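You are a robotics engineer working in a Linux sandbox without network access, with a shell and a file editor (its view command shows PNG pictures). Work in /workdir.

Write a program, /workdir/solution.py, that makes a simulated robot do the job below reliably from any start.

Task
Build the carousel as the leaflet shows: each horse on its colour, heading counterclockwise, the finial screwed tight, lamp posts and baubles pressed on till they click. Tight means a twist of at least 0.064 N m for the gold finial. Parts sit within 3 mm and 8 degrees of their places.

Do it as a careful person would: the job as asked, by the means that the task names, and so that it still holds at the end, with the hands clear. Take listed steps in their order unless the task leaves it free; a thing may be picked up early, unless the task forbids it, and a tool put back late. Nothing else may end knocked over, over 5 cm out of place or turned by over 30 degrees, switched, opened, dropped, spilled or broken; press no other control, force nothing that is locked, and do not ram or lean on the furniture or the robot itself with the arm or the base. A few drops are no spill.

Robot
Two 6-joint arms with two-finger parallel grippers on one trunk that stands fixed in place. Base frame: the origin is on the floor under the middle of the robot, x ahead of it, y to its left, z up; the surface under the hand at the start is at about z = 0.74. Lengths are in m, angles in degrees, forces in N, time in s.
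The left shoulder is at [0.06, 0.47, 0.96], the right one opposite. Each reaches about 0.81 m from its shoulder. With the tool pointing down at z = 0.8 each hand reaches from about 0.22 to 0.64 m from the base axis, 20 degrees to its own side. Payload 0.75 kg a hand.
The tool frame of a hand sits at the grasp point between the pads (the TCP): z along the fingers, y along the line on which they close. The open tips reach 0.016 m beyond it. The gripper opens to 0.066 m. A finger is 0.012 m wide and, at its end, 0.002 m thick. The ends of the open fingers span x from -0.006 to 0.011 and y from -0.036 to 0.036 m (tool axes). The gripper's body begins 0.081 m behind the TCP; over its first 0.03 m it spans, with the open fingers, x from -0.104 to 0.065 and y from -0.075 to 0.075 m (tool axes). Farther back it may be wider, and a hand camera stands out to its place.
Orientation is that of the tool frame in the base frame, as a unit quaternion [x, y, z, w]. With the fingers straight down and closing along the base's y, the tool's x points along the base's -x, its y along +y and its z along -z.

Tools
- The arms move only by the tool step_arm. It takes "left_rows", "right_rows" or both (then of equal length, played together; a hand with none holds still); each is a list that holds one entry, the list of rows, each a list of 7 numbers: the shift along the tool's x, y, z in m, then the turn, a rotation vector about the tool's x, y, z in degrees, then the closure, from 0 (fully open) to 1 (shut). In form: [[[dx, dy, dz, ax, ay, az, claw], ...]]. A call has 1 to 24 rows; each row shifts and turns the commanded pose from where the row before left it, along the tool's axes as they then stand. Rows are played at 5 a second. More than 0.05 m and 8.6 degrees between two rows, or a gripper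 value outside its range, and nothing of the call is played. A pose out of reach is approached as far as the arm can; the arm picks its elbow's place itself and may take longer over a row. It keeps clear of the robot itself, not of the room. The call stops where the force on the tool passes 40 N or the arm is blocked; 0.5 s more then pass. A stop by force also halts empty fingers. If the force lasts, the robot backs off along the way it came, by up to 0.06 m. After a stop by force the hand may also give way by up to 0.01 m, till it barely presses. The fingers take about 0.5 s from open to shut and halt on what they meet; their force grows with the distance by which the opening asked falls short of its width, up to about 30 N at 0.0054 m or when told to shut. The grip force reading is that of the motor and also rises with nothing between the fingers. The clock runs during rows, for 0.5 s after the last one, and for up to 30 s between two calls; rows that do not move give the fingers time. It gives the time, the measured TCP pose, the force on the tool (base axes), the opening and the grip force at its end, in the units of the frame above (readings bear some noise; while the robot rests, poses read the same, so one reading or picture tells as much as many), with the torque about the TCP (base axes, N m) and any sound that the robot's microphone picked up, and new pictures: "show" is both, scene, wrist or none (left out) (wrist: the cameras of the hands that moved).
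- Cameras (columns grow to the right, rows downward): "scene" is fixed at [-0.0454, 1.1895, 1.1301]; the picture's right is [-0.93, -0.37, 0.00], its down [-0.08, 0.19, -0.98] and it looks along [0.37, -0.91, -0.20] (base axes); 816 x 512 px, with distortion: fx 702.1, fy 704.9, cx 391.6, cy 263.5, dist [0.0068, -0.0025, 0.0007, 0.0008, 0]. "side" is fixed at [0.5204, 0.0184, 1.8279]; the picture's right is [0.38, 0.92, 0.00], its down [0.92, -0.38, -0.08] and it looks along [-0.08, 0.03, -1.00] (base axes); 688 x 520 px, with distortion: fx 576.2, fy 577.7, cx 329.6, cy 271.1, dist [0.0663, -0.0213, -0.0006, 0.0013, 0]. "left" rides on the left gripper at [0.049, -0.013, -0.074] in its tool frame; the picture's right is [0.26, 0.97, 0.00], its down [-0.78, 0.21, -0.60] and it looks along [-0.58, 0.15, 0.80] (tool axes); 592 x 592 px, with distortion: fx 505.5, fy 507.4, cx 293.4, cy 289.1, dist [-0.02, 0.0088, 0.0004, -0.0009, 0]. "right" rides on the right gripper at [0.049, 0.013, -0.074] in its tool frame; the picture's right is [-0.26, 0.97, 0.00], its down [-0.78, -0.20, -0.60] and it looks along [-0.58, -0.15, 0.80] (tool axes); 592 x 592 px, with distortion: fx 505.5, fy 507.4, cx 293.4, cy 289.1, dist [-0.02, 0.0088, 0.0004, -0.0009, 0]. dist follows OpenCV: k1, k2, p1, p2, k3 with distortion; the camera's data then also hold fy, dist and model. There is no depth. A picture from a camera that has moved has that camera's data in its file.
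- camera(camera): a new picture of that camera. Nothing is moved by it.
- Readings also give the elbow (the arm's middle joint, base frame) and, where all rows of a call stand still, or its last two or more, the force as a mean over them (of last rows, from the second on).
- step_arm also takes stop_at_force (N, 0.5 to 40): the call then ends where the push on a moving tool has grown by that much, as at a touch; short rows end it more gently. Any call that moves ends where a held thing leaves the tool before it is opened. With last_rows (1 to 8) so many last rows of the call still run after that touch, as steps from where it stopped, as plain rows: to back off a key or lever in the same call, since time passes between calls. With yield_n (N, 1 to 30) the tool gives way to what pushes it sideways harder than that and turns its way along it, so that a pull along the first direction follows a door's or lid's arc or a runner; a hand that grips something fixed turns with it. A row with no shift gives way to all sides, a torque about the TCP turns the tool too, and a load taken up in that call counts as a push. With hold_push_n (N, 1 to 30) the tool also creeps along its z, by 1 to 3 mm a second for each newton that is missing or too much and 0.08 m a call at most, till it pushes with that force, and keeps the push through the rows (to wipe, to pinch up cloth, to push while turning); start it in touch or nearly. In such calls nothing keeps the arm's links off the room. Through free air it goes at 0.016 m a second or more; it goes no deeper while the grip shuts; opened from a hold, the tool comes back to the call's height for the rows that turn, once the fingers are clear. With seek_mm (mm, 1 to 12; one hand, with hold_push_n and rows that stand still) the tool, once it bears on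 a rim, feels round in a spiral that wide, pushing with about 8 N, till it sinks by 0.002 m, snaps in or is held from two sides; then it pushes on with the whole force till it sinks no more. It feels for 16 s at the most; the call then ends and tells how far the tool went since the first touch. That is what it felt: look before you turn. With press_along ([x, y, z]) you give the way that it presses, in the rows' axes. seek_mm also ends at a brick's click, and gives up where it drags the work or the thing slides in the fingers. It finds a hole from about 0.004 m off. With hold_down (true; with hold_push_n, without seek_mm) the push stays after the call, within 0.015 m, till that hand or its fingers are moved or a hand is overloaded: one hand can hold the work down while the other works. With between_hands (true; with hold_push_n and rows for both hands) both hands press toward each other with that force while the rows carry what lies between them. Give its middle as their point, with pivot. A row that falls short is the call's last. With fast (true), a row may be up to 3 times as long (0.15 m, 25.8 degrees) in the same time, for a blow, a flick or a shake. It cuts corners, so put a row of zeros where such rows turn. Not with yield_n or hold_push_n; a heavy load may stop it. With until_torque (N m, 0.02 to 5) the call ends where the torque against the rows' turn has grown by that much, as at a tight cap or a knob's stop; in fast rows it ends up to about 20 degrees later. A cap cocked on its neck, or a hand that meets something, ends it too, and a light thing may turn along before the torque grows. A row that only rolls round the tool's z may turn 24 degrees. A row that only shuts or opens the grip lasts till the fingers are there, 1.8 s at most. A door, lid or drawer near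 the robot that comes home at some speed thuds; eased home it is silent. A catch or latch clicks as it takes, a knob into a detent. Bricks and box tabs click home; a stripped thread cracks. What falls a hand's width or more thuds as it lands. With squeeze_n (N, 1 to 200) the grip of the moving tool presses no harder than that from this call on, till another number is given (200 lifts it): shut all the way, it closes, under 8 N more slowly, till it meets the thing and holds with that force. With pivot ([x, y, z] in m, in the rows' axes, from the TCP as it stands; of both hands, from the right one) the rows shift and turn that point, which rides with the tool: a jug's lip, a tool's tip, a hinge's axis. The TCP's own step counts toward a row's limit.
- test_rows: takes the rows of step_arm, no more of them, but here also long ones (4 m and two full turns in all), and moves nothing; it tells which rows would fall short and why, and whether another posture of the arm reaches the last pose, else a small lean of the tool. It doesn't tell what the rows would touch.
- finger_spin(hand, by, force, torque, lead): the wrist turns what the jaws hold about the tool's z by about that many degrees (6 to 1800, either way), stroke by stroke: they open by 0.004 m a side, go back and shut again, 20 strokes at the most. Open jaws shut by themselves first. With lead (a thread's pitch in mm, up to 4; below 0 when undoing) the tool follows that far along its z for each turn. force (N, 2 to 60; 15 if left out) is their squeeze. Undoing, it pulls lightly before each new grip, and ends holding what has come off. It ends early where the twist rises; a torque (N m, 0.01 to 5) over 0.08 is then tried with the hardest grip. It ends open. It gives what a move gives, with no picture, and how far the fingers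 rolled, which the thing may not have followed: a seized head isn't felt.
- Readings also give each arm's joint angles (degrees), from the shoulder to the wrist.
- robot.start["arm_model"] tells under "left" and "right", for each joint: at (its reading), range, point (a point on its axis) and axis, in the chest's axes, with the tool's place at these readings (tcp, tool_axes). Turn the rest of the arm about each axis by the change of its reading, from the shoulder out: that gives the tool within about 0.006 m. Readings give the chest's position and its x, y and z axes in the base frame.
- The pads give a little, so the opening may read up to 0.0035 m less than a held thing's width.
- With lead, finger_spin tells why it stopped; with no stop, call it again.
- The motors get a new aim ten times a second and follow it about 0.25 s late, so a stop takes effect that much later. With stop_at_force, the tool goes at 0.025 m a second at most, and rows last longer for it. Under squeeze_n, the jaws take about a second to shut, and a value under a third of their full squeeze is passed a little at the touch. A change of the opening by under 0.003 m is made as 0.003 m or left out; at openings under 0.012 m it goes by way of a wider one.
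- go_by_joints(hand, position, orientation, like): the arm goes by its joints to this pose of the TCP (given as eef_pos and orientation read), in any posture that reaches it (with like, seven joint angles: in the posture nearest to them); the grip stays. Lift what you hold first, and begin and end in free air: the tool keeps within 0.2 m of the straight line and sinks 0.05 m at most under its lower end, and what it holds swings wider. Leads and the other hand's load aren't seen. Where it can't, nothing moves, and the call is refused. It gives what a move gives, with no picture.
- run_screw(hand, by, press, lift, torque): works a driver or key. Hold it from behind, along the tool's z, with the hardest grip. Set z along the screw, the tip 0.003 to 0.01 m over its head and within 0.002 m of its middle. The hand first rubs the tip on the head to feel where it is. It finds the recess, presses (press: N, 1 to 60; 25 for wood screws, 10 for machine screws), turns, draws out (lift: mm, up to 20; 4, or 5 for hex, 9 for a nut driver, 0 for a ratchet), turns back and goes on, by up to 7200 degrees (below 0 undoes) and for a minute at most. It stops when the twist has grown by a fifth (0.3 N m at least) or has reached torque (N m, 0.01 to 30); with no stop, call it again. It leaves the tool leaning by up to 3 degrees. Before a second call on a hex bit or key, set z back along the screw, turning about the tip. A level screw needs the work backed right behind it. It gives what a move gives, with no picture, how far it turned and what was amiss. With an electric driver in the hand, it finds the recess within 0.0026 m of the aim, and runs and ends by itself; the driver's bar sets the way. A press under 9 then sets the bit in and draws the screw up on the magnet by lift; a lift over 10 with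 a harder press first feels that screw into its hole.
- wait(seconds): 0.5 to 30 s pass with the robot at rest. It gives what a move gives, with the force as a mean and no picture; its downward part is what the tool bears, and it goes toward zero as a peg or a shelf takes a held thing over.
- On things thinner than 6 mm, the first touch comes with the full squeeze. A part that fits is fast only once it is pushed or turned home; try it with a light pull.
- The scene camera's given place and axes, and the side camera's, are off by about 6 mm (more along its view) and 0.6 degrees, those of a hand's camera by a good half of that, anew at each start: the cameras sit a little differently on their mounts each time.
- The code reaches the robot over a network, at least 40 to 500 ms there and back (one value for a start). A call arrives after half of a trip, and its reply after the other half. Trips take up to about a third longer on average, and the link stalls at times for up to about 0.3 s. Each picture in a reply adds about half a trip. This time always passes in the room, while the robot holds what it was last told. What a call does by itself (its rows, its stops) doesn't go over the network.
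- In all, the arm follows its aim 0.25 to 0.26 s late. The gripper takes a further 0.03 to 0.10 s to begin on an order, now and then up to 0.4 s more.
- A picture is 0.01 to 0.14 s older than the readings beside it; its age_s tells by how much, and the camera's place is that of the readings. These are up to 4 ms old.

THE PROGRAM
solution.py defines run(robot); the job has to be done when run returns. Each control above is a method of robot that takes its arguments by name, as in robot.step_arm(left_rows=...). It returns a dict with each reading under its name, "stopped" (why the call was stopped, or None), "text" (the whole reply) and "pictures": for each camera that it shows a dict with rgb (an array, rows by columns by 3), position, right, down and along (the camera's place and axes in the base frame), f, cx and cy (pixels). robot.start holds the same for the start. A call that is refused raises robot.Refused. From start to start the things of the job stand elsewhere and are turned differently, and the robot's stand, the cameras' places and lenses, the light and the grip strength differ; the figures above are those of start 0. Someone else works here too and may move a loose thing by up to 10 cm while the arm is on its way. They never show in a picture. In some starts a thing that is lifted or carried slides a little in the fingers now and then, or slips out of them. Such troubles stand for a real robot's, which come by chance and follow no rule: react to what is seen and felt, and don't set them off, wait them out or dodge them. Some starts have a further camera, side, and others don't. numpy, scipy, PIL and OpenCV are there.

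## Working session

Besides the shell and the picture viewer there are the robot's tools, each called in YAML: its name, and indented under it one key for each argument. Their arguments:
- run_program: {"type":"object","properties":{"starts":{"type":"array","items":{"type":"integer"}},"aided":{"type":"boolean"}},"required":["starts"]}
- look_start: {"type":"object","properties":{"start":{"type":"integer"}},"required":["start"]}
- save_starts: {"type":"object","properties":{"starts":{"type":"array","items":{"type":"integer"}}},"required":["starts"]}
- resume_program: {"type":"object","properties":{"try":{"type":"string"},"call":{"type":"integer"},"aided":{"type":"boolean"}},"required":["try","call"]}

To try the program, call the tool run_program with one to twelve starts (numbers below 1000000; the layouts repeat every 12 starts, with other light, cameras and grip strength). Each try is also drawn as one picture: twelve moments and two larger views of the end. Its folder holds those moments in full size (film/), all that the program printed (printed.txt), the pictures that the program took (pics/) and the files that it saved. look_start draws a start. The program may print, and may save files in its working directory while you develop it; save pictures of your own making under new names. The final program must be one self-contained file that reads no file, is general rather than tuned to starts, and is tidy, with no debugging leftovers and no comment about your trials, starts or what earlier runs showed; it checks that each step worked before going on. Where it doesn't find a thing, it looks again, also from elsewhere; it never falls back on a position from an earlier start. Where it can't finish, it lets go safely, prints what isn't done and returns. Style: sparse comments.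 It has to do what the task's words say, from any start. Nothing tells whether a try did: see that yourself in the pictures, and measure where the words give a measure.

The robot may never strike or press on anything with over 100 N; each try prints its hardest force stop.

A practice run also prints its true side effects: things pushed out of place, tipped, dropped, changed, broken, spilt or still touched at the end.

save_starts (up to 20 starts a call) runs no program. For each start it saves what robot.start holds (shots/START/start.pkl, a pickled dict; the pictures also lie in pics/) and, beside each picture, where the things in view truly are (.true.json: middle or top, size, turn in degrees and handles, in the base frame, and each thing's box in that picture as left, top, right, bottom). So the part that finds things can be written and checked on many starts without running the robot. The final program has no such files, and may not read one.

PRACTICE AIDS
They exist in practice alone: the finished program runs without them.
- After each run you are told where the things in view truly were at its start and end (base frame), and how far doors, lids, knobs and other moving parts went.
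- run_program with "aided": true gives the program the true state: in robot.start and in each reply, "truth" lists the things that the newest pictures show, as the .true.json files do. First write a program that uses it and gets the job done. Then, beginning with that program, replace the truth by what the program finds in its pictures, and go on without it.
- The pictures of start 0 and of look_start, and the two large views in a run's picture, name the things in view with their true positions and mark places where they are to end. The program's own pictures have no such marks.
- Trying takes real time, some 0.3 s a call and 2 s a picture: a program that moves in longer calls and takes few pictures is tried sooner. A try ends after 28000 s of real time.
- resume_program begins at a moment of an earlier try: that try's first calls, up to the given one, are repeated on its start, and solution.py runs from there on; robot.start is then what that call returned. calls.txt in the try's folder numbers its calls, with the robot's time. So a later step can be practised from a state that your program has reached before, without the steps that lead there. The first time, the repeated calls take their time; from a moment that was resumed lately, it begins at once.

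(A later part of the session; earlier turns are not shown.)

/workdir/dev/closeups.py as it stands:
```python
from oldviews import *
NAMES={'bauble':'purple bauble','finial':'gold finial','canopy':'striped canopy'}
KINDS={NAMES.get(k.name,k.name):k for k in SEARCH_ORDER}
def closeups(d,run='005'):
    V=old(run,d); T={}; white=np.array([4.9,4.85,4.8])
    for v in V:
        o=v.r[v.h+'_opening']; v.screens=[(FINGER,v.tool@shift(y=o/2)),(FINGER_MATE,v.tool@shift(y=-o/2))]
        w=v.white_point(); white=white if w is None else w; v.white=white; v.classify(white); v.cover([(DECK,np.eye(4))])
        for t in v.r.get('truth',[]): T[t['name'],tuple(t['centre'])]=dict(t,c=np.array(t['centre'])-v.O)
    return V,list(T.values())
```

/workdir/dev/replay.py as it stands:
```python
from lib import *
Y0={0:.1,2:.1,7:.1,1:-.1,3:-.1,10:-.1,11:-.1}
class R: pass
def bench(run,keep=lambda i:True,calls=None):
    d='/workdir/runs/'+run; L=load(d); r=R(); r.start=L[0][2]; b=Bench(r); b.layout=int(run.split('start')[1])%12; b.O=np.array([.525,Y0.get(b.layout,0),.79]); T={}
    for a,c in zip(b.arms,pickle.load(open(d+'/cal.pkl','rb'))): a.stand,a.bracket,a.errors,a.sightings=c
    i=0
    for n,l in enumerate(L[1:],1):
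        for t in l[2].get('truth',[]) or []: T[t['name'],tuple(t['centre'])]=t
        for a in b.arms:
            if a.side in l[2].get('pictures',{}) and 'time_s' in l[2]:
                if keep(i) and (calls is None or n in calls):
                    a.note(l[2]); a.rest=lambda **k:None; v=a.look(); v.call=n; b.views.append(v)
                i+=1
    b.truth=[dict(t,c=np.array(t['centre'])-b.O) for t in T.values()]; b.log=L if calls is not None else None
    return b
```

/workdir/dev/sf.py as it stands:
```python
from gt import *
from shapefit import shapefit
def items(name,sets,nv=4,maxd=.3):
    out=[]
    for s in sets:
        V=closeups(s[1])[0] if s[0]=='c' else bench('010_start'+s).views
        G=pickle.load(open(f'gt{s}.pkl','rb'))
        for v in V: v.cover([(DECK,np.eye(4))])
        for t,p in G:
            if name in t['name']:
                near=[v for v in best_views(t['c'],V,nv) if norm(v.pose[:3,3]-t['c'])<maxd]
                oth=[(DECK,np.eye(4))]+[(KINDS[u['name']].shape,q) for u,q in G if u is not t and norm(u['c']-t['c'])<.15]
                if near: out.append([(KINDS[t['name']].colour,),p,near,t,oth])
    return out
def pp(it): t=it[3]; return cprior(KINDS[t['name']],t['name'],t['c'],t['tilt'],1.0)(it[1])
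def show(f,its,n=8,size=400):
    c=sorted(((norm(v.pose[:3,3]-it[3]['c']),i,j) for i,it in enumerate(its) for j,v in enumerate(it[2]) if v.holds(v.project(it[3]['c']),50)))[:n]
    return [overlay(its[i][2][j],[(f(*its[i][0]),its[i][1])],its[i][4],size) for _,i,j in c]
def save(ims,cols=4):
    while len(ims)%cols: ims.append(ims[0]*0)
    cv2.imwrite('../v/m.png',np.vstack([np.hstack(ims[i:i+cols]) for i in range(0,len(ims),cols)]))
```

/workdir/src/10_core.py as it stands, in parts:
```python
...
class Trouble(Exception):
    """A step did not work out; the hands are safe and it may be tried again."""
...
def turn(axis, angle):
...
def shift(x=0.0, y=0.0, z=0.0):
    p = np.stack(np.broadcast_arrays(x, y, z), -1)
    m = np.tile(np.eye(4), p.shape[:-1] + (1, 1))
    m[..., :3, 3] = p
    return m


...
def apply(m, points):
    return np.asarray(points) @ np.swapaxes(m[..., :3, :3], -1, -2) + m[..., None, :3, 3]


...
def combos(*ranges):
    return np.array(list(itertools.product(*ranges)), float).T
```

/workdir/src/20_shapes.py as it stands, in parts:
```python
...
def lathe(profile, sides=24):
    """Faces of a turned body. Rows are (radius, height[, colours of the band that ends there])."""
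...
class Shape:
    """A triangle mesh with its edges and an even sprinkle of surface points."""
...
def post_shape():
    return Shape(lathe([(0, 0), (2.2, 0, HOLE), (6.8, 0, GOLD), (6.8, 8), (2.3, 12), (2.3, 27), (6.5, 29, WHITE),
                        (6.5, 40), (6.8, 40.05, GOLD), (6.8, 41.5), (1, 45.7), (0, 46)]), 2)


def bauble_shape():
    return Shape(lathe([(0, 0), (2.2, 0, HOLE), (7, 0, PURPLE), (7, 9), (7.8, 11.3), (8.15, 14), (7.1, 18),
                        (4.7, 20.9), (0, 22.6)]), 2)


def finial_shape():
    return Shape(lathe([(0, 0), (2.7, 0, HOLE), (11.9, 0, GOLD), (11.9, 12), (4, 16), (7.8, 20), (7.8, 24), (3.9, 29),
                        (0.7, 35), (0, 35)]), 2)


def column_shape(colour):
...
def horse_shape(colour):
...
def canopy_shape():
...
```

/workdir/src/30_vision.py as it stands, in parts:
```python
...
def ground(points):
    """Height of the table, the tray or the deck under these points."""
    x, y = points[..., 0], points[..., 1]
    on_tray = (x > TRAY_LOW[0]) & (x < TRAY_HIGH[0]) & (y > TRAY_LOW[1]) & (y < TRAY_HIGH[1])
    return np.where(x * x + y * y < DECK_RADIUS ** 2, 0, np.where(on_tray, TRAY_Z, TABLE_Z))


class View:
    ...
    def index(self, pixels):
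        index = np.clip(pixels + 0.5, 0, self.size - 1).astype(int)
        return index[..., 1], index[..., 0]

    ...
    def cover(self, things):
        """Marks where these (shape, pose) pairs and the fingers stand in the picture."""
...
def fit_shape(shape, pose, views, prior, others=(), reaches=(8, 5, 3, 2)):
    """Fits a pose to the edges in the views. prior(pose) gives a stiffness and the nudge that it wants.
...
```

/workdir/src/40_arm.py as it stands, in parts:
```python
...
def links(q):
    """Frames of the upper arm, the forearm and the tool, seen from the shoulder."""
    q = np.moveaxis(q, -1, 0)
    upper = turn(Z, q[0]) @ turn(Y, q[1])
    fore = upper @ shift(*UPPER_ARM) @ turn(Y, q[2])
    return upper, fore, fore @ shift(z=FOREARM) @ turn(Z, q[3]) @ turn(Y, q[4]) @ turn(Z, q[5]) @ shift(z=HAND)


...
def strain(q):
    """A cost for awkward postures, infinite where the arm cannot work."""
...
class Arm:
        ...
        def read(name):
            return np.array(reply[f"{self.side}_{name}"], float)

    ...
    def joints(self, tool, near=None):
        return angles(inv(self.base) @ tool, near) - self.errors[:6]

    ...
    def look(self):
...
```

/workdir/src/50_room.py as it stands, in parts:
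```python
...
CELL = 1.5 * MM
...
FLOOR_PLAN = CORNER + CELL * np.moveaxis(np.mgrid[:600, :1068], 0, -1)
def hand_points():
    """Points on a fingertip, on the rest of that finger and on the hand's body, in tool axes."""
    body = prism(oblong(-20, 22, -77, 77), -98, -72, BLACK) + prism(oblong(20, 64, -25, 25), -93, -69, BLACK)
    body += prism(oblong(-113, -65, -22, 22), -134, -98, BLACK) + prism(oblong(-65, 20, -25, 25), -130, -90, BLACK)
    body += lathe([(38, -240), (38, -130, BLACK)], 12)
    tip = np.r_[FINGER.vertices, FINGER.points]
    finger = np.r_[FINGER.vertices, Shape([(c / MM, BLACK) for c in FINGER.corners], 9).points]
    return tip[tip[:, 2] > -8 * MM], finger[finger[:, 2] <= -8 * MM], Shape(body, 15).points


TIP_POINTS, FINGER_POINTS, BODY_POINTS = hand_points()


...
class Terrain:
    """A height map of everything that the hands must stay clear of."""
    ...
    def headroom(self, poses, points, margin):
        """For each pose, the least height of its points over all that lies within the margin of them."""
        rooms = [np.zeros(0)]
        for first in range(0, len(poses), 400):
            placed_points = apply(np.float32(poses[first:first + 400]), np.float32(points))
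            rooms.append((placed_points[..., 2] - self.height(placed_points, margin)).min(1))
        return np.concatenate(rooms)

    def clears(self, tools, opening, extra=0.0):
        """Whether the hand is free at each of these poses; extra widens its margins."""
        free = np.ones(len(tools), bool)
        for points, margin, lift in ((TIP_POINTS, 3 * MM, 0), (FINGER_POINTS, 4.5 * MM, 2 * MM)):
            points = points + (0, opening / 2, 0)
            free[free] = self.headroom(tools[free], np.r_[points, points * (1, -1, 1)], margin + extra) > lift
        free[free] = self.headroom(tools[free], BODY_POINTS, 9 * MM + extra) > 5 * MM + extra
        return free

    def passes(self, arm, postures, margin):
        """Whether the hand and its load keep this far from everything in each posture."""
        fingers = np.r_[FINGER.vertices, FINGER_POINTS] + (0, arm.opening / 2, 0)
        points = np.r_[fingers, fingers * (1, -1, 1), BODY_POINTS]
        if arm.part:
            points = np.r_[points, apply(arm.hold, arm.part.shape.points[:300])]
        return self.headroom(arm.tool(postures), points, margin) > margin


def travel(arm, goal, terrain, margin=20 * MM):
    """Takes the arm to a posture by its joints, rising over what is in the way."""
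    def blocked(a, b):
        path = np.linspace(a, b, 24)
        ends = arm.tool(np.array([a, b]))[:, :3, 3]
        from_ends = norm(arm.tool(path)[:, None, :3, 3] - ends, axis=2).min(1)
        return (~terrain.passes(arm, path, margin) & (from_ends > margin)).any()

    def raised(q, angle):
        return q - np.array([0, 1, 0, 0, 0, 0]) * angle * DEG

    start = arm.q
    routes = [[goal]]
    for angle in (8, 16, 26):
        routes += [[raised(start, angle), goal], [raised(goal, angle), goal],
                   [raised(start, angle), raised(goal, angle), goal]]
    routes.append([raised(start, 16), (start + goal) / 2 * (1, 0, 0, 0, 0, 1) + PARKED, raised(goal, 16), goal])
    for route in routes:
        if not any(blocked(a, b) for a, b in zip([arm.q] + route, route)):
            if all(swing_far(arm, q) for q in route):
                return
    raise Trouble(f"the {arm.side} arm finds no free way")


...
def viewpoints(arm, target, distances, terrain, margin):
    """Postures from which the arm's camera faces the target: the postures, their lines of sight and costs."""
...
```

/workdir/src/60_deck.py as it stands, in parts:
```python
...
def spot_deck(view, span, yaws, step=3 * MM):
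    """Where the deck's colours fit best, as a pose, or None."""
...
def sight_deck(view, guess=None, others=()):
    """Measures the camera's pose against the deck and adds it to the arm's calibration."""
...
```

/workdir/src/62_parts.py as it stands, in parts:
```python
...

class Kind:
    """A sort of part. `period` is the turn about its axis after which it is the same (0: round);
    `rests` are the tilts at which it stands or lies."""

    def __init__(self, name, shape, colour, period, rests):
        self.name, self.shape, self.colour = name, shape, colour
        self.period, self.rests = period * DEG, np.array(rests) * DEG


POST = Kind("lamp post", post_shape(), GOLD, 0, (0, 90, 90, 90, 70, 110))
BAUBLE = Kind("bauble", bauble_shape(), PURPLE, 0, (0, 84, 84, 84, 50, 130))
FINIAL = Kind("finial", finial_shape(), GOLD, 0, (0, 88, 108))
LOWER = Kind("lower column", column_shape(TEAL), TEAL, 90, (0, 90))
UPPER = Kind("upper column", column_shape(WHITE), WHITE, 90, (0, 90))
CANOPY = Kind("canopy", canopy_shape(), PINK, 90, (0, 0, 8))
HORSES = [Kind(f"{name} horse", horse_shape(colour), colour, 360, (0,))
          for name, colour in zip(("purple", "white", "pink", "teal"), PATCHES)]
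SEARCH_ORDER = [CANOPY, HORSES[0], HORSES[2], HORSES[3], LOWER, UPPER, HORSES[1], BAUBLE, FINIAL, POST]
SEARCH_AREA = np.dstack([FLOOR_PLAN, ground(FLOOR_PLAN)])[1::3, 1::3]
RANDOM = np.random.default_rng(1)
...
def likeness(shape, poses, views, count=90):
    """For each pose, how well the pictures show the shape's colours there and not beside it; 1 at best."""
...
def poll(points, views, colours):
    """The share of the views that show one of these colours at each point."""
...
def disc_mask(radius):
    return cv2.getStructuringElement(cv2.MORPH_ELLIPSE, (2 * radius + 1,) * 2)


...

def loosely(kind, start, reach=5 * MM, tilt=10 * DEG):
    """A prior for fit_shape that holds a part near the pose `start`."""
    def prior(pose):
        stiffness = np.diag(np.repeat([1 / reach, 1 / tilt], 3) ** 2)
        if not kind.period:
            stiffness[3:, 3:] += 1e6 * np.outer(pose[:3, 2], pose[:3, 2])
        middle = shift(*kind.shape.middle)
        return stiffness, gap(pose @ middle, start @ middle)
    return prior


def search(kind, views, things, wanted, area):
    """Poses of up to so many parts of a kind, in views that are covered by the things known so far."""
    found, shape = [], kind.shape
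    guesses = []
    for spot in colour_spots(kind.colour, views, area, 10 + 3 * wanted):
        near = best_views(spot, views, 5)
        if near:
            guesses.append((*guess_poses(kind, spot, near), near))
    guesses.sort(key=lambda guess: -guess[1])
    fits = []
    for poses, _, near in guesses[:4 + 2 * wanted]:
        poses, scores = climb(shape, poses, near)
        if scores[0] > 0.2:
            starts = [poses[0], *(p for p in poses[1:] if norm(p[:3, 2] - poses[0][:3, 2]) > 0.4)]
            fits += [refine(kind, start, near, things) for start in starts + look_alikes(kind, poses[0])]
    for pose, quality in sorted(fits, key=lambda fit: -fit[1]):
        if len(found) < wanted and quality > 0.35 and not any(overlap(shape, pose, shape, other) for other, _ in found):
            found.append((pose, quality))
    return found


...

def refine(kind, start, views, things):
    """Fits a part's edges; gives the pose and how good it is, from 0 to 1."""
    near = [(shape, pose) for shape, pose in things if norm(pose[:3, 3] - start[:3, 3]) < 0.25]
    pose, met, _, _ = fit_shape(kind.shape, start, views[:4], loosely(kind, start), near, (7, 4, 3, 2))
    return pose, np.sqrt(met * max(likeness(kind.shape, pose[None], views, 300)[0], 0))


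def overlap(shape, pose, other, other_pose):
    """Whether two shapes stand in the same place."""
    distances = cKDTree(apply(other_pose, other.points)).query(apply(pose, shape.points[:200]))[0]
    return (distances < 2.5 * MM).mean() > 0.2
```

```bash
cd /workdir
python3 - <<'E'
s=open('src/62_parts.py').read()
a=s.index('class Kind'); b=s.index('SEARCH_ORDER')
s=s[:a]+'''class Kind:
    """A sort of part. `period` is the turn about its axis after which it is the same (0: round), `rests` are the
    tilts at which it stands or lies, `grip` is the height and width of the piece that the fingers take."""

    def __init__(self, name, shape, colour, period, rests, grip):
        self.name, self.shape, self.colour = name, shape, colour
        self.period, self.rests = period * DEG, np.array(rests) * DEG
        self.grip_height, self.width = np.array(grip) * MM


POST = Kind("lamp post", post_shape(), GOLD, 0, (0, 90, 90, 90, 70, 110), (35, 13.4))
BAUBLE = Kind("bauble", bauble_shape(), PURPLE, 0, (0, 83, 83, 83, 50, 130), (14.3, 16))
FINIAL = Kind("finial", finial_shape(), GOLD, 0, (0, 86, 86, 108), (7.5, 24))
LOWER = Kind("lower column", column_shape(TEAL), TEAL, 90, (0, 90), (33, 34))
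UPPER = Kind("upper column", column_shape(WHITE), WHITE, 90, (0, 90), (35, 34))
CANOPY = Kind("canopy", canopy_shape(), PINK, 90, (0, 0, 8), (40, 30))
HORSES = [Kind(f"{name} horse", horse_shape(colour), colour, 360, (0,), (82, 4))
          for name, colour in zip(("purple", "white", "pink", "teal"), PATCHES)]
'''+s[b:]
a=s.index('def loosely'); b=s.index('def search')
s=s[:a]+'''def anchored(kind, start, spread=(5, 5, 5, 10, 10, 10), axes=None):
    """A prior for fit_shape that holds a part near the pose `start`, with this spread in mm and degrees
    along and about the frame `axes`, or about the part's middle."""
    middle = shift(*kind.shape.middle)
    axes = shift(*(start @ middle)[:3, 3]) if axes is None else axes
    spread = np.array(spread) * np.repeat([MM, DEG], 3)

    def prior(pose):
        lever = np.eye(6)
        lever[:3, 3:] = np.cross(axes[:3, 3] - (pose @ middle)[:3, 3], np.eye(3))
        root = np.kron(np.eye(2), axes[:3, :3].T) @ lever / spread[:, None]
        stiffness = root.T @ root
        if not kind.period:
            stiffness[3:, 3:] += 1e6 * np.outer(pose[:3, 2], pose[:3, 2])
        return stiffness, gap(pose @ middle, start @ middle)
    return prior


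'''+s[b:]
a=s.index('def refine'); b=s.index('def overlap')
s=s[:a]+'''def refine(kind, start, views, things, prior=None, reaches=(7, 4, 3, 2)):
    """Fits a part's edges; gives the pose and how good it is, from 0 to 1."""
    near = [(shape, pose) for shape, pose in things if norm(pose[:3, 3] - start[:3, 3]) < 0.3]
    pose, met, _, _ = fit_shape(kind.shape, start, views[:4], prior or anchored(kind, start), near, reaches)
    return pose, np.sqrt(met * max(likeness(kind.shape, pose[None], views, 300)[0], 0))


'''+s[b:]
open('src/62_parts.py','w').write(s)
E
python3 - <<'E'
import sys; sys.path.insert(0,'/workdir/dev')
from lib import *
d=np.array([.01,.02,.03]); w=np.array([.3,-.1,.2]); print(np.cross(w,d), np.cross(d,np.eye(3))@w)
E
```

```text
[-0.01 -0.01  0.01] [-0.01 -0.01  0.01]
```

```bash
cd /workdir; python3 - <<'E'
s=open('src/62_parts.py').read()
s=s.replace("(35, 13.4))","(34, 13.4))").replace("(14.3, 16))","(12.5, 16))").replace("(7.5, 24))","(8, 24))").replace("(33, 34))","(36, 34))").replace("(35, 34))","(36, 34))").replace("(40, 30))","(38, 30))").replace("(82, 4))","(80, 4))")
open('src/62_parts.py','w').write(s)
s=open('src/50_room.py').read()
s=s.replace("return tip[tip[:, 2] > -8 * MM], finger[finger[:, 2] <= -8 * MM], Shape(body, 15).points","return tip[tip[:, 2] > -8 * MM], finger[finger[:, 2] <= -8 * MM], Shape(body, 15)")
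s=s.replace("TIP_POINTS, FINGER_POINTS, BODY_POINTS = hand_points()\n","""TIP_POINTS, FINGER_POINTS, BODY = hand_points()
BODY_POINTS = BODY.points
SLEEVE = Shape(lathe([(0, 0), (40, 0, BLACK), (40, 330), (0, 330)], 8), 22)


def limbs(arm, q=None):
    \"\"\"The (shape, pose) pairs of an arm from the elbow on.\"\"\"
    _, fore, tool = (arm.base @ link for link in links((arm.q if q is None else q) + arm.errors[:6]))
    return [(FINGER, tool @ shift(y=arm.opening / 2)), (FINGER_MATE, tool @ shift(y=-arm.opening / 2)), (BODY, tool),
            (SLEEVE, fore)]
""")
a=s.index('        fingers = np.r_[FINGER.vertices, FINGER_POINTS] + (0, arm'); b=s.index('def travel')
s=s[:a]+'''        fingers = np.r_[FINGER.vertices, FINGER_POINTS] + (0, arm.opening / 2, 0)
        points = np.r_[fingers, fingers * (1, -1, 1), BODY_POINTS]
        if arm.part:
            points = np.r_[points, apply(arm.hold, arm.part.shape.points[::1 + len(arm.part.shape.points) // 400])]
        return (self.headroom(arm.tool(postures), points, margin) > margin) & self.spares(arm, postures)

    def spares(self, arm, postures):
        """Whether the forearm is free in each posture."""
        return self.headroom(arm.base @ links(postures + arm.errors[:6])[1], SLEEVE.points, 15 * MM) > 5 * MM


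'''+s[b:]
open('src/50_room.py','w').write(s)
E
cat > src/64_grips.py <<'E'

# ---------------------------------------------------------------- grips

PAD_END, PAD_HALF = np.array([2.5, 0, 16]) * MM, 6 * MM
SLANTS = np.array([0, 15, 25, 33, 40, 47, 54, 62, 75, 90, 105, 120, 135, -15, -25, -33, -40, -47, -54, -62, -75, -90,
                   -105, -120, -135]) * DEG
SPIN_STEP = 7.5 * DEG
SPINS = turn(Z, np.arange(48) * SPIN_STEP)
FINGER_ROOM, HOVER, HOP_COST = 11 * MM, 35 * MM, 3.0


def holds(kind):
    """For each slant of the fingers against a part's axis, the part's pose in the hand that pinches it.

    At positive slants the camera is above the fingers when the part is upright."""
    sin, cos = np.abs(np.sin(SLANTS)), np.cos(SLANTS)
    beyond = 8 * MM * sin
    if kind not in HORSES:
        beyond = np.minimum(beyond, kind.width / 2 - 1 * MM - PAD_HALF * np.abs(cos))
    height = kind.grip_height - PAD_HALF * (1 - sin) * np.sign(cos)
    return shift(*PAD_END) @ turn(Y, np.pi - SLANTS) @ shift(np.sign(SLANTS) * beyond, 0, -height)


def levelled(kind, pose):
    """A round part's pose, turned about its axis till its y axis is level."""
    return pose if kind.period else pose @ turn(Z, np.arctan2(-pose[2, 1], -pose[2, 0]))


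def effort(arm, tools, terrain, opening):
    """A cost for working at each of these tool poses, which are reached from above; infinite where it cannot be."""
    shape, tools = tools.shape[:-2], tools.reshape(-1, 4, 4)
    cost = np.where(tools[:, 2, 2] < 0.1, 0, np.inf)
    q = arm.joints(tools)
    cost += strain(q + arm.errors[:6]) + 0.3 * strain(arm.joints(shift(z=HOVER / 2) @ tools, q) + arm.errors[:6])
    good = np.isfinite(cost)
    good[good] = terrain.clears(tools[good], opening)
    good[good] = terrain.spares(arm, q[good])
    cost[good] += 1.0 * ~terrain.clears(tools[good], opening, 3 * MM)
    return np.where(good, cost, np.inf).reshape(shape)


def alike(kind, costs):
    """The least of the costs of spins that give the same grip."""
    return costs.reshape(*costs.shape[:-1], -1, round(kind.period / SPIN_STEP) or 1).min(-2)
E
cat > src/70_bench.py <<'E'

# ---------------------------------------------------------------- the bench as the robot knows it

DOWN = np.array([0, 0, -1.0])
WORK_AREA = (np.abs(SEARCH_AREA[..., :2] - (-0.06, 0)) < (0.27, 0.56)).all(2)


class Part:
    def __init__(self, kind, pose):
        self.kind, self.shape, self.pose = kind, kind.shape, pose
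        self.fitted = False


class Bench:
    """Both arms, the parts and the fixed things around them."""

    def __init__(self, robot):
        self.robot = robot
        self.arms = [Arm(robot, side) for side in ("left", "right")]
        self.views, self.parts = [], []
        self.clutter = None
        self.scenery = np.float32(np.maximum(0.06, TABLE_Z + 1.9 * (FLOOR_PLAN[..., 0] - 0.15)))

    def things(self, *without):
        """The (shape, pose) pairs of the deck and of the parts that lie about or are fitted."""
        return [(DECK, np.eye(4))] + [(p.shape, p.pose) for p in self.parts if p not in without and p.pose is not None]

    def terrain(self, *without):
        return Terrain(self.scenery, self.things(*without))

    def other(self, arm):
        return self.arms[arm is self.arms[0]]

    def move(self, arm, q):
        """Takes an arm to a posture, round the parts and the other arm."""
        other = self.other(arm)
        load = [(other.part.shape, other.tool() @ other.hold)] if other.part else []
        travel(arm, q, Terrain(self.scenery, self.things() + limbs(other) + load))

    def park(self, arm):
        if np.abs(arm.q - PARKED).max() > 6 * DEG:
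            self.move(arm, PARKED)

    def look_at(self, arm, target, distance, sight=DOWN, margin=0.03):
        """Takes a picture of a point, from as near to this line of sight as the arm can."""
        self.park(self.other(arm))
        q, sights, cost = viewpoints(arm, target, distance * np.array([0.85, 1, 1.15]), self.terrain(), margin)
        if not len(q):
            raise Trouble(f"the {arm.side} camera cannot be brought there")
        self.move(arm, q[np.argmin(cost + 8 * norm(sights - sight, axis=1) ** 2 + 0.2 * norm(q - arm.q, axis=1))])
        return arm.look()

    def find_deck(self, arm):
        for target in ((0, 0, 0), (0, 0.15, 0), (0, -0.15, 0), (-0.12, 0, 0), (-0.12, 0.25, 0), (-0.12, -0.25, 0)):
            view = self.look_at(arm, np.array(target), 0.34, margin=0.07)
            guess = spot_deck(view, 0.3, np.arange(0, 360, 10) * DEG)
            sighting = guess is not None and sight_deck(view, guess)
            if sighting:
                arm.stand = inv(guess) @ arm.stand
                arm.calibrate(view.q, *sighting)
                self.views.append(view)
                return
        raise Trouble("the carousel's deck is not to be seen")

    def calibrate(self, arm, count=10):
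        """Looks at the deck from postures that differ as much as they can."""
        self.find_deck(arm)
        terrain, visited = self.terrain(), [arm.q]
        while len(arm.sightings) < count:
            if len(visited) > 2 * count:
                raise Trouble("the deck is not seen well enough")
            margin = 0.06 if len(arm.sightings) < 4 else 0.025
            q, sights, cost = viewpoints(arm, np.zeros(3), (0.17, 0.22, 0.28, 0.34), terrain, margin)
            novelty = norm((q[:, None] - visited) * (3, 2, 1.5, 1, 1, 0.8), axis=2).min(1)
            visited.append(q[np.argmax(novelty - 0.3 * cost - 0.12 * norm(q - arm.q, axis=1) - 9 * (sights[:, 2] > -0.55))])
            self.move(arm, visited[-1])
            view = arm.look()
            guess = spot_deck(view, 0.07, np.arange(-8, 9, 4) * DEG)
            sighting = guess is not None and sight_deck(view, guess)
            if sighting:
                arm.calibrate(view.q, *sighting)
                self.views.append(view)

    def sweep(self, arm):
        """Pictures of this arm's half of the bench."""
        side = -arm.signs[0]
        for x, y in ((0.13, 0.02), (0.1, 0.17), (0.1, 0.34), (-0.04, 0.37), (-0.19, 0.3), (-0.03, 0.2), (-0.19, 0.13),
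                     (-0.17, -0.02)):
            self.views.append(self.look_at(arm, np.array([x, side * y, TRAY_Z]), 0.3))

    def map_scenery(self, bare, canopy):
        """Whatever wide thing hides the table, and is neither deck nor canopy, counts as a steep mound."""
        known = (norm(SEARCH_AREA[..., :2], axis=2) < 0.105) | (norm(SEARCH_AREA[..., :2] - canopy[:2, 3], axis=2) < 0.09)
        self.clutter = cv2.morphologyEx(np.uint8((bare < 0.4) & ~known), cv2.MORPH_OPEN, disc_mask(7))
        wide = cv2.resize(cv2.dilate(self.clutter, disc_mask(1)), FLOOR_PLAN.shape[1::-1], interpolation=cv2.INTER_NEAREST)
        mound = 0.01 * wide + 2.2 * CELL * cv2.distanceTransform(wide, cv2.DIST_L2, 3)
        mound = np.minimum(mound, np.where(FLOOR_PLAN[..., 0] > TRAY_HIGH[0], 0.35, 0.11))
        self.scenery = np.float32(np.maximum(ground(FLOOR_PLAN), TABLE_Z + mound))
E
cat > dev/known.py <<'E'
from gt import *
def prep(s):
    b=bench(f'010_start{s}'); G=pickle.load(open(f'/workdir/dev/gt{s}.pkl','rb'))
    for v in b.views: v.cover([(DECK,np.eye(4))])
    b.map_scenery(poll(SEARCH_AREA,b.views,[WOOD,GREY]),[p for t,p in G if 'canopy' in t['name']][0])
    pickle.dump(dict(scenery=b.scenery,clutter=b.clutter,cal=[(a.stand,a.bracket,a.errors,a.sightings,a.whites) for a in b.arms],parts=[(t['name'],p) for t,p in G],key=b.robot.start['left_eef_pos'],start=b.robot.start),open(f'/workdir/dev/known{s}.pkl','wb'))
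def fill(b,s):
    K=pickle.load(open(f'/workdir/dev/known{s}.pkl','rb')); b.scenery,b.clutter=K['scenery'],K['clutter']
    for a,c in zip(b.arms,K['cal']): a.stand,a.bracket,a.errors,a.sightings,a.whites=c
    b.parts=[Part(KINDS[n],levelled(KINDS[n],p)) for n,p in K['parts']]; b.layout=s; return b
def offline(s,cls):
    class R: start=pickle.load(open(f'/workdir/dev/known{s}.pkl','rb'))['start']
    return fill(cls(R),s)
if __name__=='__main__':
    keys={}
    for s in range(12): prep(s); keys[s]=pickle.load(open(f'known{s}.pkl','rb'))['key']
    json.dump({k:list(map(float,v)) for k,v in keys.items()},open('keys.json','w')); print(keys)
E
cd dev; python3 known.py; cat > t20.py <<'E'
from known import *
def goals(k):
    if k is POST: return [shift(x*.047,y*.047) for x,y in ((1,1),(1,-1),(-1,1),(-1,-1))]
    if k in HORSES: return [turn(Z,HORSES.index(k)*90*DEG)@shift(.048,0,-.007)@turn(Z,90*DEG)]
    if k is LOWER: return [shift(z=-.009)]
    if k is UPPER: return [shift(z=.032)]
    if k is CANOPY: return [shift(z=.082)]
    if k is FINIAL: return [shift(z=.128)]
    return [turn(Z,i*90*DEG)@shift(.054,0,.082+.0217) for i in range(4)]
def G(b,p,pose):
    T=b.terrain(p); tools=pose@SPINS[None]@inv(holds(p.kind))[:,None]
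    return np.array([effort(a,tools,T,p.kind.width+FINGER_ROOM) for a in b.arms])
for s in map(int,sys.argv[1:]):
    b=offline(s,Bench); t=time.process_time()
    for k in [POST,*HORSES,LOWER,UPPER,CANOPY,FINIAL,BAUBLE]:
        P=[p for p in b.parts if p.kind is k]; C=[G(b,p,p.pose) for p in P]
        for p,c,g in zip(P,C,goals(k)):
            d=G(b,p,g); e=alike(k,c)+alike(k,d)
            def txt(c): return ' '.join(a+':'+','.join('%d'%round(x/DEG) for x in sorted(SLANTS[np.isfinite(ci.min(1))])) for a,ci in zip('LR',c))
            def rng(c):
                o=''
                for a,ci in zip('LR',c):
                    x=SLANTS[np.isfinite(ci.min(1))]/DEG
                    o+=' '+a+''.join('[%d..%d]'%(y.min(),y.max()) for y in (x[x<0],x[x>=0]) if len(y))
                return o
            print(s,k.name[:8].ljust(8),'pick %.1f'%c.min(),rng(c).ljust(44),'goal %.1f'%d.min(),rng(d).ljust(44),'direct %.1f'%e.min()); p.pose=g
    print(time.process_time()-t)
E
python3 t20.py 0 4
```

```text
{0: [0.3902, 0.3016, 1.0097], 1: [0.3303, 0.1267, 1.036], 2: [0.3509, 0.2779, 1.0366], 3: [0.3385, 0.1, 1.0333], 4: [0.3223, 0.1472, 1.0627], 5: [0.3357, 0.1092, 1.0154], 6: [0.33, 0.1255, 0.9968], 7: [0.3002, 0.1885, 1.0881], 8: [0.3257, 0.1385, 1.0095], 9: [0.2747, 0.0901, 1.0586], 10: [0.3442, 0.0764, 0.9726], 11: [0.346, 0.0669, 0.9729]}
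0 lamp pos pick inf  L R                                         goal 0.0  L[-90..-14][14..62] R                       direct inf
0 lamp pos pick 0.6  L R[75..75]                                 goal 0.0  L[-62..-25][25..62] R[-62..-40][40..62]     direct inf
0 lamp pos pick inf  L R                                         goal 0.0  L[-90..-14][0..62] R[-62..-47][47..62]      direct inf
0 lamp pos pick 0.0  L R[-62..-62][62..62]                       goal 0.0  L[-75..-14][0..62] R[-75..-25][25..62]      direct 0.0
0 purple h pick 0.0  L[-62..-33][33..54] R[-90..-14][14..62]     goal 0.0  L[-90..-14][14..75] R[-75..-62][54..75]     direct inf
0 white ho pick 0.0  L[-90..-25][25..62] R[-90..-14][0..62]      goal 0.0  L[-90..-14][0..75] R[-62..-62][62..62]      direct 0.0
0 pink hor pick 0.0  L[-90..-14][0..62] R[-90..-14][0..62]       goal 0.0  L[-90..-14][0..90] R[-90..-33][33..75]      direct 0.0
0 teal hor pick 0.0  L[-90..-14][0..62] R[-90..-14][14..62]      goal 0.0  L[-75..-14][14..75] R[-90..-33][33..75]     direct 0.0
0 lower co pick 0.0  L R[-62..-14][0..54]                        goal 2.5  L[0..0] R                                   direct inf
0 upper co pick 0.0  L R[-62..-14][0..54]                        goal 0.0  L[-75..-14][14..75] R[-75..-47][47..75]     direct 0.1
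0 canopy   pick 0.0  L[-75..-14][0..62] R                        goal 0.0  L[-90..-14][14..90] R[-90..-47][47..90]     direct 0.0
0 finial   pick inf  L R                                         goal 0.0  L[-75..-14][14..90] R[-75..-47][47..90]     direct inf
0 bauble   pick 0.0  L[-135..-62][62..119] R                     goal 0.0  L[-75..-25][25..75] R[-62..-62][62..62]     direct 0.0
0 bauble   pick 0.0  L[-54..-14][0..47] R                        goal 0.0  L[-90..-14][0..90] R                        direct 0.0
0 bauble   pick inf  L R                                         goal 0.0  L[-90..-14][0..90] R[-90..-40][33..90]      direct inf
0 bauble   pick inf  L R                                         goal 0.0  L[-75..-25][14..75] R[-90..-33][33..90]     direct inf
3.1248006520000002
4 lamp pos pick inf  L R                                         goal 0.0  L[-75..-25][25..62] R[-62..-40][40..62]     direct inf
4 lamp pos pick 2.0  L R[54..54]                                 goal 0.0  L[-62..-40][40..62] R[-62..-25][25..62]     direct 2.0
4 lamp pos pick 1.0  L R[-119..-105][105..105]                   goal 0.0  L[-90..-14][14..62] R[-90..-25][25..62]     direct inf
4 lamp pos pick 0.0  L R[-90..-90][75..90]                       goal 0.0  L[-90..-25][25..62] R[-90..-14][0..62]      direct 0.1
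4 purple h pick 0.0  L R[-75..-14][0..62]                        goal 0.0  L[-90..-33][33..75] R[-75..-33][33..75]     direct inf
4 white ho pick 0.0  L R[-90..-14][0..62]                        goal 0.0  L[-90..-14][14..75] R[-90..-33][33..75]     direct 0.0
4 pink hor pick 0.0  L R[-90..-14][0..62]                        goal 0.0  L[-90..-14][14..90] R[-90..-14][14..90]     direct 0.0
4 teal hor pick 0.0  L[-62..-47][47..54] R[-90..-14][0..62]      goal 0.0  L[-75..-33][33..62] R[-90..-14][14..75]     direct 0.0
4 lower co pick 0.0  L R[-62..-14][0..54]                        goal inf  L R                                         direct inf
4 upper co pick 0.0  L[-62..-14][14..54] R[-62..-14][0..54]      goal 0.0  L[-75..-25][25..75] R[-75..-25][25..75]     direct 0.0
4 canopy   pick 0.0  L[-62..-14][0..54] R                        goal 0.0  L[-90..-33][25..90] R[-90..-25][25..90]     direct 0.0
4 finial   pick 0.0  L[-90..-40][25..119] R                      goal 0.0  L[-75..-33][33..90] R[-75..-25][25..90]     direct 0.0
4 bauble   pick 0.0  L[-75..-40][33..75] R                       goal 0.0  L[-75..-40][40..75] R[-75..-40][40..75]     direct 0.0
4 bauble   pick 0.0  L[-119..-40][33..105] R                     goal 0.0  L[-90..-14][14..90] R[-75..-40][40..75]     direct 0.0
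4 bauble   pick 0.1  L[-62..-47][47..62] R                       goal 0.0  L[-90..-14][14..90] R[-90..-14][14..90]     direct 0.1
4 bauble   pick inf  L R                                         goal 0.0  L[-75..-47][40..75] R[-90..-14][14..90]     direct inf
3.0450778310000004
```

```bash
cd /workdir; sed -i 's/for points, margin, lift in ((TIP_POINTS, 3 \* MM, 0), (FINGER_POINTS, 4.5 \* MM, 2 \* MM)):/for points, margin, lift in ((TIP_POINTS, 1.5 * MM, -1.5 * MM), (FINGER_POINTS, 3 * MM, 0)):/' src/50_room.py; sed -i 's/(0, 90), (36, 34))/(0, 90), (43, 34))/' src/62_parts.py; cd dev; cat > t21.py <<'E'
from known import *
def goals(k):
    if k is POST: return [shift(x*.047,y*.047) for x,y in ((1,1),(1,-1),(-1,1),(-1,-1))]
    if k in HORSES: return [turn(Z,HORSES.index(k)*90*DEG)@shift(.048,0,-.007)@turn(Z,90*DEG)]
    if k is LOWER: return [shift(z=-.009)]
    if k is UPPER: return [shift(z=.032)]
    if k is CANOPY: return [shift(z=.082)]
    if k is FINIAL: return [shift(z=.128)]
    return [turn(Z,i*90*DEG)@shift(.054,0,.082+.0217) for i in range(4)]
def G(b,p,pose,T,room=FINGER_ROOM,H=None):
    tools=pose@SPINS[None]@inv(holds(p.kind) if H is None else H)[:,None]
    return np.array([effort(a,tools,T,p.kind.width+room) for a in b.arms])
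def options(b,p,T):
    k=p.kind; c=apply(p.pose,[[0,0,k.grip_height]])[0]; o=['%.1f'%G(b,p,p.pose,T).min(),'t%.1f'%G(b,p,p.pose,T,7*MM).min()]
    if abs(p.pose[2,2])<.8:
        for d in (20,40): o.append('d%d:%.1f'%(d,min(G(b,p,shift(*c)@turn(Z,x*DEG)@shift(*-c)@p.pose,T,FINGER_ROOM+k.width*(1/np.cos(d*DEG)-1)+.012*np.tan(d*DEG)).min() for x in(d,-d))))
        if k is POST: o.append('foot:%.1f'%G(b,p,p.pose@shift(z=-.030),T).min())
        L=k.shape.vertices[:,2].max()
        if L<.055: o.append('end:%.1f'%G(b,p,p.pose,T,L-k.width+.01,np.array([shift(.0025,0,.013)@turn(X,x*90*DEG)@shift(z=-L/2) for x in(1,-1)])).min())
    return ' '.join(o)
for s in map(int,sys.argv[1:]):
    b=offline(s,Bench); b0=offline(s,Bench)
    for k in [POST,*HORSES,LOWER,UPPER,CANOPY,FINIAL,BAUBLE]:
        P=[p for p in b.parts if p.kind is k]
        for p in P:
            c=G(b,p,p.pose,b.terrain(p)).min()
            if c>1.5:
                p0=b0.parts[b.parts.index(p)]
                print(s,k.name[:8].ljust(8),np.round(apply(p.pose,[k.shape.middle])[0]/MM),'tilt %d az %d'%(np.arccos(p.pose[2,2])/DEG,np.arctan2(p.pose[1,2],p.pose[0,2])/DEG),options(b,p,b.terrain(p)),('| early '+options(b0,p0,b0.terrain(p0))) if k is not POST else '')
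        for p,g in zip(P,goals(k)):
            d=G(b,p,g,b.terrain(p),4*MM); p.pose=g
            if d.min()>.9: print(s,k.name,'GOAL %.1f'%d.min(),[(int(x/DEG),round(y,1)) for x,y in zip(SLANTS,d.min((0,2))) if y<9])
E
export OMP_NUM_THREADS=1 OPENBLAS_NUM_THREADS=1; python3 t21.py 0 1 2 3 4 5 > a.txt & python3 t21.py 6 7 8 9 10 11 > b.txt; wait; cat a.txt b.txt | sed 's/np.float64//g'
```

```text
0 lamp pos [ 128. -168.  -37.] tilt 112 az -34 inf tinf d20:inf d40:inf foot:inf end:inf 
0 finial   [-121.   90.  -38.] tilt 85 az -101 inf tinf d20:inf d40:inf end:0.0 | early inf tinf d20:inf d40:inf end:0.0
0 bauble   [104. -27. -30.] tilt 82 az 36 inf tinf d20:inf d40:inf end:inf | early inf tinf d20:inf d40:inf end:inf
0 bauble   [140.  13. -42.] tilt 82 az 90 inf tinf d20:inf d40:inf end:inf | early inf tinf d20:inf d40:inf end:inf
1 lamp pos [ 151. -206.  -43.] tilt 90 az 127 inf tinf d20:2.1 d40:0.1 foot:inf end:inf 
1 bauble   [104. 272. -31.] tilt 82 az -107 inf tinf d20:inf d40:0.0 end:0.0 | early inf tinf d20:inf d40:0.0 end:0.0
1 bauble   [113.  19. -30.] tilt 82 az 161 inf tinf d20:inf d40:inf end:inf | early inf tinf d20:inf d40:inf end:inf
2 lamp pos [119. 105. -31.] tilt 90 az 88 inf tinf d20:0.0 d40:0.0 foot:inf end:inf 
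2 lamp pos [  95. -133.  -31.] tilt 90 az 27 inf tinf d20:inf d40:inf foot:0.3 end:inf 
2 lamp pos [ 129. -239.  -37.] tilt 111 az -43 inf tinf d20:inf d40:inf foot:inf end:inf 
3 lamp pos [ 139. -167.  -43.] tilt 89 az 78 inf tinf d20:inf d40:inf foot:inf end:inf 
3 lamp pos [111.  -8. -31.] tilt 89 az -61 inf tinf d20:inf d40:inf foot:inf end:inf 
4 lamp pos [ 131. -185.  -37.] tilt 110 az -55 inf tinf d20:inf d40:inf foot:0.4 end:inf 
4 bauble   [112.  95. -30.] tilt 82 az 142 inf t1.3 d20:0.1 d40:inf end:inf | early 0.2 t0.2 d20:0.2 d40:inf end:inf
5 lamp pos [137. -84. -43.] tilt 89 az -89 inf tinf d20:inf d40:inf foot:inf end:inf 
5 lamp pos [ 142. -178.  -43.] tilt 90 az -118 inf tinf d20:inf d40:inf foot:inf end:inf 
5 bauble   [106.  13. -30.] tilt 82 az 77 inf tinf d20:inf d40:inf end:inf | early inf tinf d20:inf d40:inf end:inf
5 bauble   [145. 133. -42.] tilt 85 az -145 inf tinf d20:inf d40:inf end:inf | early inf tinf d20:inf d40:inf end:inf
6 lamp pos [119.  66. -31.] tilt 91 az 37 inf tinf d20:inf d40:inf foot:inf end:2.0 
6 lamp pos [  67. -216.  -32.] tilt 89 az -165 inf tinf d20:inf d40:0.0 foot:0.0 end:inf 
6 bauble   [137. 105. -42.] tilt 85 az -67 inf tinf d20:inf d40:inf end:inf | early inf tinf d20:inf d40:inf end:inf
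6 bauble   [  98. -149.  -30.] tilt 83 az -65 inf tinf d20:inf d40:0.0 end:0.0 | early inf tinf d20:inf d40:0.0 end:0.0
7 lamp pos [  75. -148.  -31.] tilt 90 az 125 inf tinf d20:inf d40:inf foot:inf end:inf 
7 bauble   [ 112. -144.  -30.] tilt 82 az -103 inf tinf d20:0.9 d40:0.8 end:inf | early inf tinf d20:1.0 d40:0.8 end:inf
8 bauble   [134. 241. -40.] tilt 141 az 39 inf tinf d20:inf d40:inf end:inf | early inf tinf d20:inf d40:inf end:inf
8 bauble   [137.  75. -42.] tilt 82 az -98 inf tinf d20:inf d40:inf end:inf | early inf tinf d20:inf d40:inf end:inf
8 bauble   [  50. -110.  -30.] tilt 82 az -17 inf tinf d20:inf d40:inf end:0.0 | early 1.0 t0.0 d20:inf d40:1.0 end:0.0
9 lamp pos [  33. -255.  -31.] tilt 89 az -145 inf tinf d20:inf d40:inf foot:1.1 end:inf 
9 finial   [-114.   88.  -41.] tilt 109 az 69 inf tinf d20:inf d40:inf end:inf | early inf tinf d20:inf d40:inf end:inf
9 bauble   [117.  27. -30.] tilt 83 az 118 inf tinf d20:inf d40:inf end:inf | early inf tinf d20:inf d40:inf end:inf
10 lamp pos [109.  49. -31.] tilt 90 az 156 inf tinf d20:inf d40:inf foot:inf end:inf 
10 bauble   [152. 244. -42.] tilt 83 az -111 inf tinf d20:inf d40:inf end:1.7 | early inf tinf d20:inf d40:inf end:1.7
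10 bauble   [ 148. -112.  -42.] tilt 86 az 101 inf tinf d20:inf d40:inf end:1.2 | early inf tinf d20:inf d40:inf end:1.1
11 bauble   [114.  37. -30.] tilt 82 az 88 inf tinf d20:inf d40:inf end:inf | early inf tinf d20:inf d40:inf end:inf
11 bauble   [116. -40. -30.] tilt 82 az -122 inf tinf d20:inf d40:inf end:inf | early 0.1 t0.0 d20:0.5 d40:2.3 end:inf
```

```bash
cd /workdir/dev; cat > t22.py <<'E'
from known import *
import re
az,le,ro=combos(range(0,360,8),range(0,75,4),range(0,360,10))*DEG
ORI=turn(Z,az)@turn(Y,np.pi-le)@turn(Z,ro); ok=np.abs(ORI[:,2,1])<.65; ORI,az,le,ro=ORI[ok],az[ok],le[ok],ro[ok]
def anygrip(b,p,T,room=6*MM):
    k=p.kind; ax=p.pose[:3,2]; out=[]
    C={POST:[(35,13.4,25),(39,13.4,25),(31,13.4,25),(4,13.6,25),(19,4.6,10)],BAUBLE:[(14.3,16.3,90),(4,14,15)],FINIAL:[(6,24,20),(22,15.6,40)]}[k]
    for a in b.arms:
      for h,w,dm in C:
        c=apply(p.pose,[[0,0,h*MM]])[0]; d=np.arcsin(np.abs(ORI[:,:3,1]@ax))
        for px,pz in ((2.5,10),(2.5,13.5),(-1.5,13.5),(6.5,13.5)):
            sel=np.flatnonzero(d<dm*DEG); tools=shift(*c)@ORI[sel]@shift(-px*MM,0,-pz*MM); q=a.joints(tools)+a.errors[:6]
            q2=q.copy(); q2[:,2]=np.where(q[:,2]>22*DEG,np.maximum(q[:,2],30*DEG),q[:,2]); g=np.isfinite(strain(q2)); sel,tools=sel[g],tools[g]
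            if not len(sel): continue
            W=np.maximum(w*MM/np.cos(np.minimum(d[sel],.6))+.012*np.tan(np.minimum(d[sel],.6)),0) if dm<90 else np.where(d[sel]<.5,w*MM,.031)
            for op in np.unique(np.ceil(W/.003)*.003):
                m=np.ceil(W/.003)*.003==op; tl=tools[m]; s2=sel[m]; F=np.r_[TIP_POINTS,FINGER_POINTS]+(0,(op+room)/2-.001,0); F=np.r_[F,F*(1,-1,1)]
                g=T.headroom(tl,FINGER.vertices[FINGER.vertices[:,2]>0]*1+(0,op/2,0),0)>-.004; tl,s2=tl[g],s2[g]
                if not len(tl): continue
                g=T.headroom(tl,BODY_POINTS,.003)>0; tl,s2=tl[g],s2[g]
                for i,mg in enumerate((0,1.5,3,4.5)):
                    if not len(tl): break
                    r=T.headroom(tl,F,mg*MM)
                    if i==0: out.append((min(r.max()/MM,0),a.side[0],h,px,pz,*(np.array([az,le,ro])[:,s2[r.argmax()]]/DEG).round().astype(int),0))
                    g=r>-.0005; tl,s2=tl[g],s2[g]
                    if len(tl): out.append((mg,a.side[0],h,px,pz,*(np.array([az,le,ro])[:,s2[0]]/DEG).round().astype(int),len(tl)))
    return max(out,key=lambda o:(o[0],o[-1])) if out else None
for s in map(int,sys.argv[1:]):
    b=offline(s,Bench)
    for p in b.parts:
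        if p.kind in (POST,BAUBLE,FINIAL):
            T=b.terrain(p); tools=p.pose@SPINS[None]@inv(holds(p.kind))[:,None]
            if min(effort(a,tools,T,p.kind.width+FINGER_ROOM).min() for a in b.arms)>2:
                r=anygrip(b,p,T); print(s,p.kind.name[:8].ljust(8),np.round(apply(p.pose,[p.shape.middle])[0]/MM),'tilt %d az %d'%(np.arccos(p.pose[2,2])/DEG,np.arctan2(p.pose[1,2],p.pose[0,2])/DEG),r and ' '.join(str(x) if isinstance(x,str) else '%g'%round(x,1) for x in r))
E
export OMP_NUM_THREADS=1 OPENBLAS_NUM_THREADS=1; time (python3 t22.py 0 1 2 3 4 5 > a.txt & python3 t22.py 6 7 8 9 10 11 > b.txt; wait); cat a.txt b.txt
```

```text
0 finial   [-121.   90.  -38.] tilt 85 az -101 4.5 l 22 6.5 13.5 0 8 90 470
0 lamp pos [ 128. -168.  -37.] tilt 112 az -34 -1 r 4 2.5 13.5 32 36 90 0
0 bauble   [104. -27. -30.] tilt 82 az 36 0 l 14.3 -1.5 13.5 320 32 160 2
0 bauble   [140.  13. -42.] tilt 82 az 90 0 l 14.3 -1.5 13.5 312 40 160 1
1 lamp pos [ 151. -206.  -43.] tilt 90 az 127 4.5 r 19 6.5 13.5 0 20 50 113
1 bauble   [104. 272. -31.] tilt 82 az -107 4.5 l 14.3 6.5 13.5 0 16 140 958
1 bauble   [113.  19. -30.] tilt 82 az 161 0 r 14.3 6.5 13.5 32 36 20 1
2 lamp pos [119. 105. -31.] tilt 90 az 88 4.5 l 19 6.5 13.5 0 16 270 154
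2 lamp pos [  95. -133.  -31.] tilt 90 az 27 4.5 r 4 6.5 13.5 8 48 350 51
2 lamp pos [ 129. -239.  -37.] tilt 111 az -43 4.5 r 4 2.5 13.5 16 28 80 12
3 lamp pos [ 139. -167.  -43.] tilt 89 az 78 3 r 39 -1.5 13.5 72 40 200 2
3 lamp pos [111.  -8. -31.] tilt 89 az -61 -0.6 r 39 -1.5 13.5 48 28 110 0
4 lamp pos [ 131. -185.  -37.] tilt 110 az -55 4.5 r 4 6.5 13.5 0 20 80 111
5 lamp pos [137. -84. -43.] tilt 89 az -89 -10.6 r 39 6.5 13.5 40 44 320 0
5 lamp pos [ 142. -178.  -43.] tilt 90 az -118 4.5 r 19 6.5 13.5 24 32 320 14
5 bauble   [106.  13. -30.] tilt 82 az 77 None
5 bauble   [145. 133. -42.] tilt 85 az -145 4.5 l 14.3 6.5 13.5 312 48 340 16
6 lamp pos [119.  66. -31.] tilt 91 az 37 4.5 l 19 2.5 13.5 320 40 100 4
6 lamp pos [  67. -216.  -32.] tilt 89 az -165 4.5 r 4 6.5 13.5 0 4 180 296
6 bauble   [137. 105. -42.] tilt 85 az -67 0 l 14.3 6.5 13.5 312 48 340 1
6 bauble   [  98. -149.  -30.] tilt 83 az -65 4.5 r 14.3 6.5 13.5 0 20 160 866
7 lamp pos [  75. -148.  -31.] tilt 90 az 125 4.5 r 19 2.5 13.5 8 36 70 59
7 bauble   [ 112. -144.  -30.] tilt 82 az -103 4.5 r 14.3 6.5 13.5 16 48 340 22
8 bauble   [134. 241. -40.] tilt 141 az 39 4.5 l 4 6.5 13.5 16 24 0 27
8 bauble   [137.  75. -42.] tilt 82 az -98 None
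9 finial   [-114.   88.  -41.] tilt 109 az 69 4.5 l 6 -1.5 13.5 0 8 100 485
9 lamp pos [  33. -255.  -31.] tilt 89 az -145 4.5 r 4 -1.5 13.5 0 0 170 175
9 bauble   [117.  27. -30.] tilt 83 az 118 None
10 lamp pos [109.  49. -31.] tilt 90 az 156 -24.9 r 39 2.5 13.5 32 36 220 0
10 bauble   [152. 244. -42.] tilt 83 az -111 4.5 l 14.3 6.5 13.5 304 52 350 43
10 bauble   [ 148. -112.  -42.] tilt 86 az 101 4.5 r 14.3 6.5 13.5 0 28 10 30
11 bauble   [114.  37. -30.] tilt 82 az 88 -14.6 r 14.3 -1.5 13.5 48 40 230 0
real	0m13.022s
user	0m22.819s
sys	0m0.344s
```

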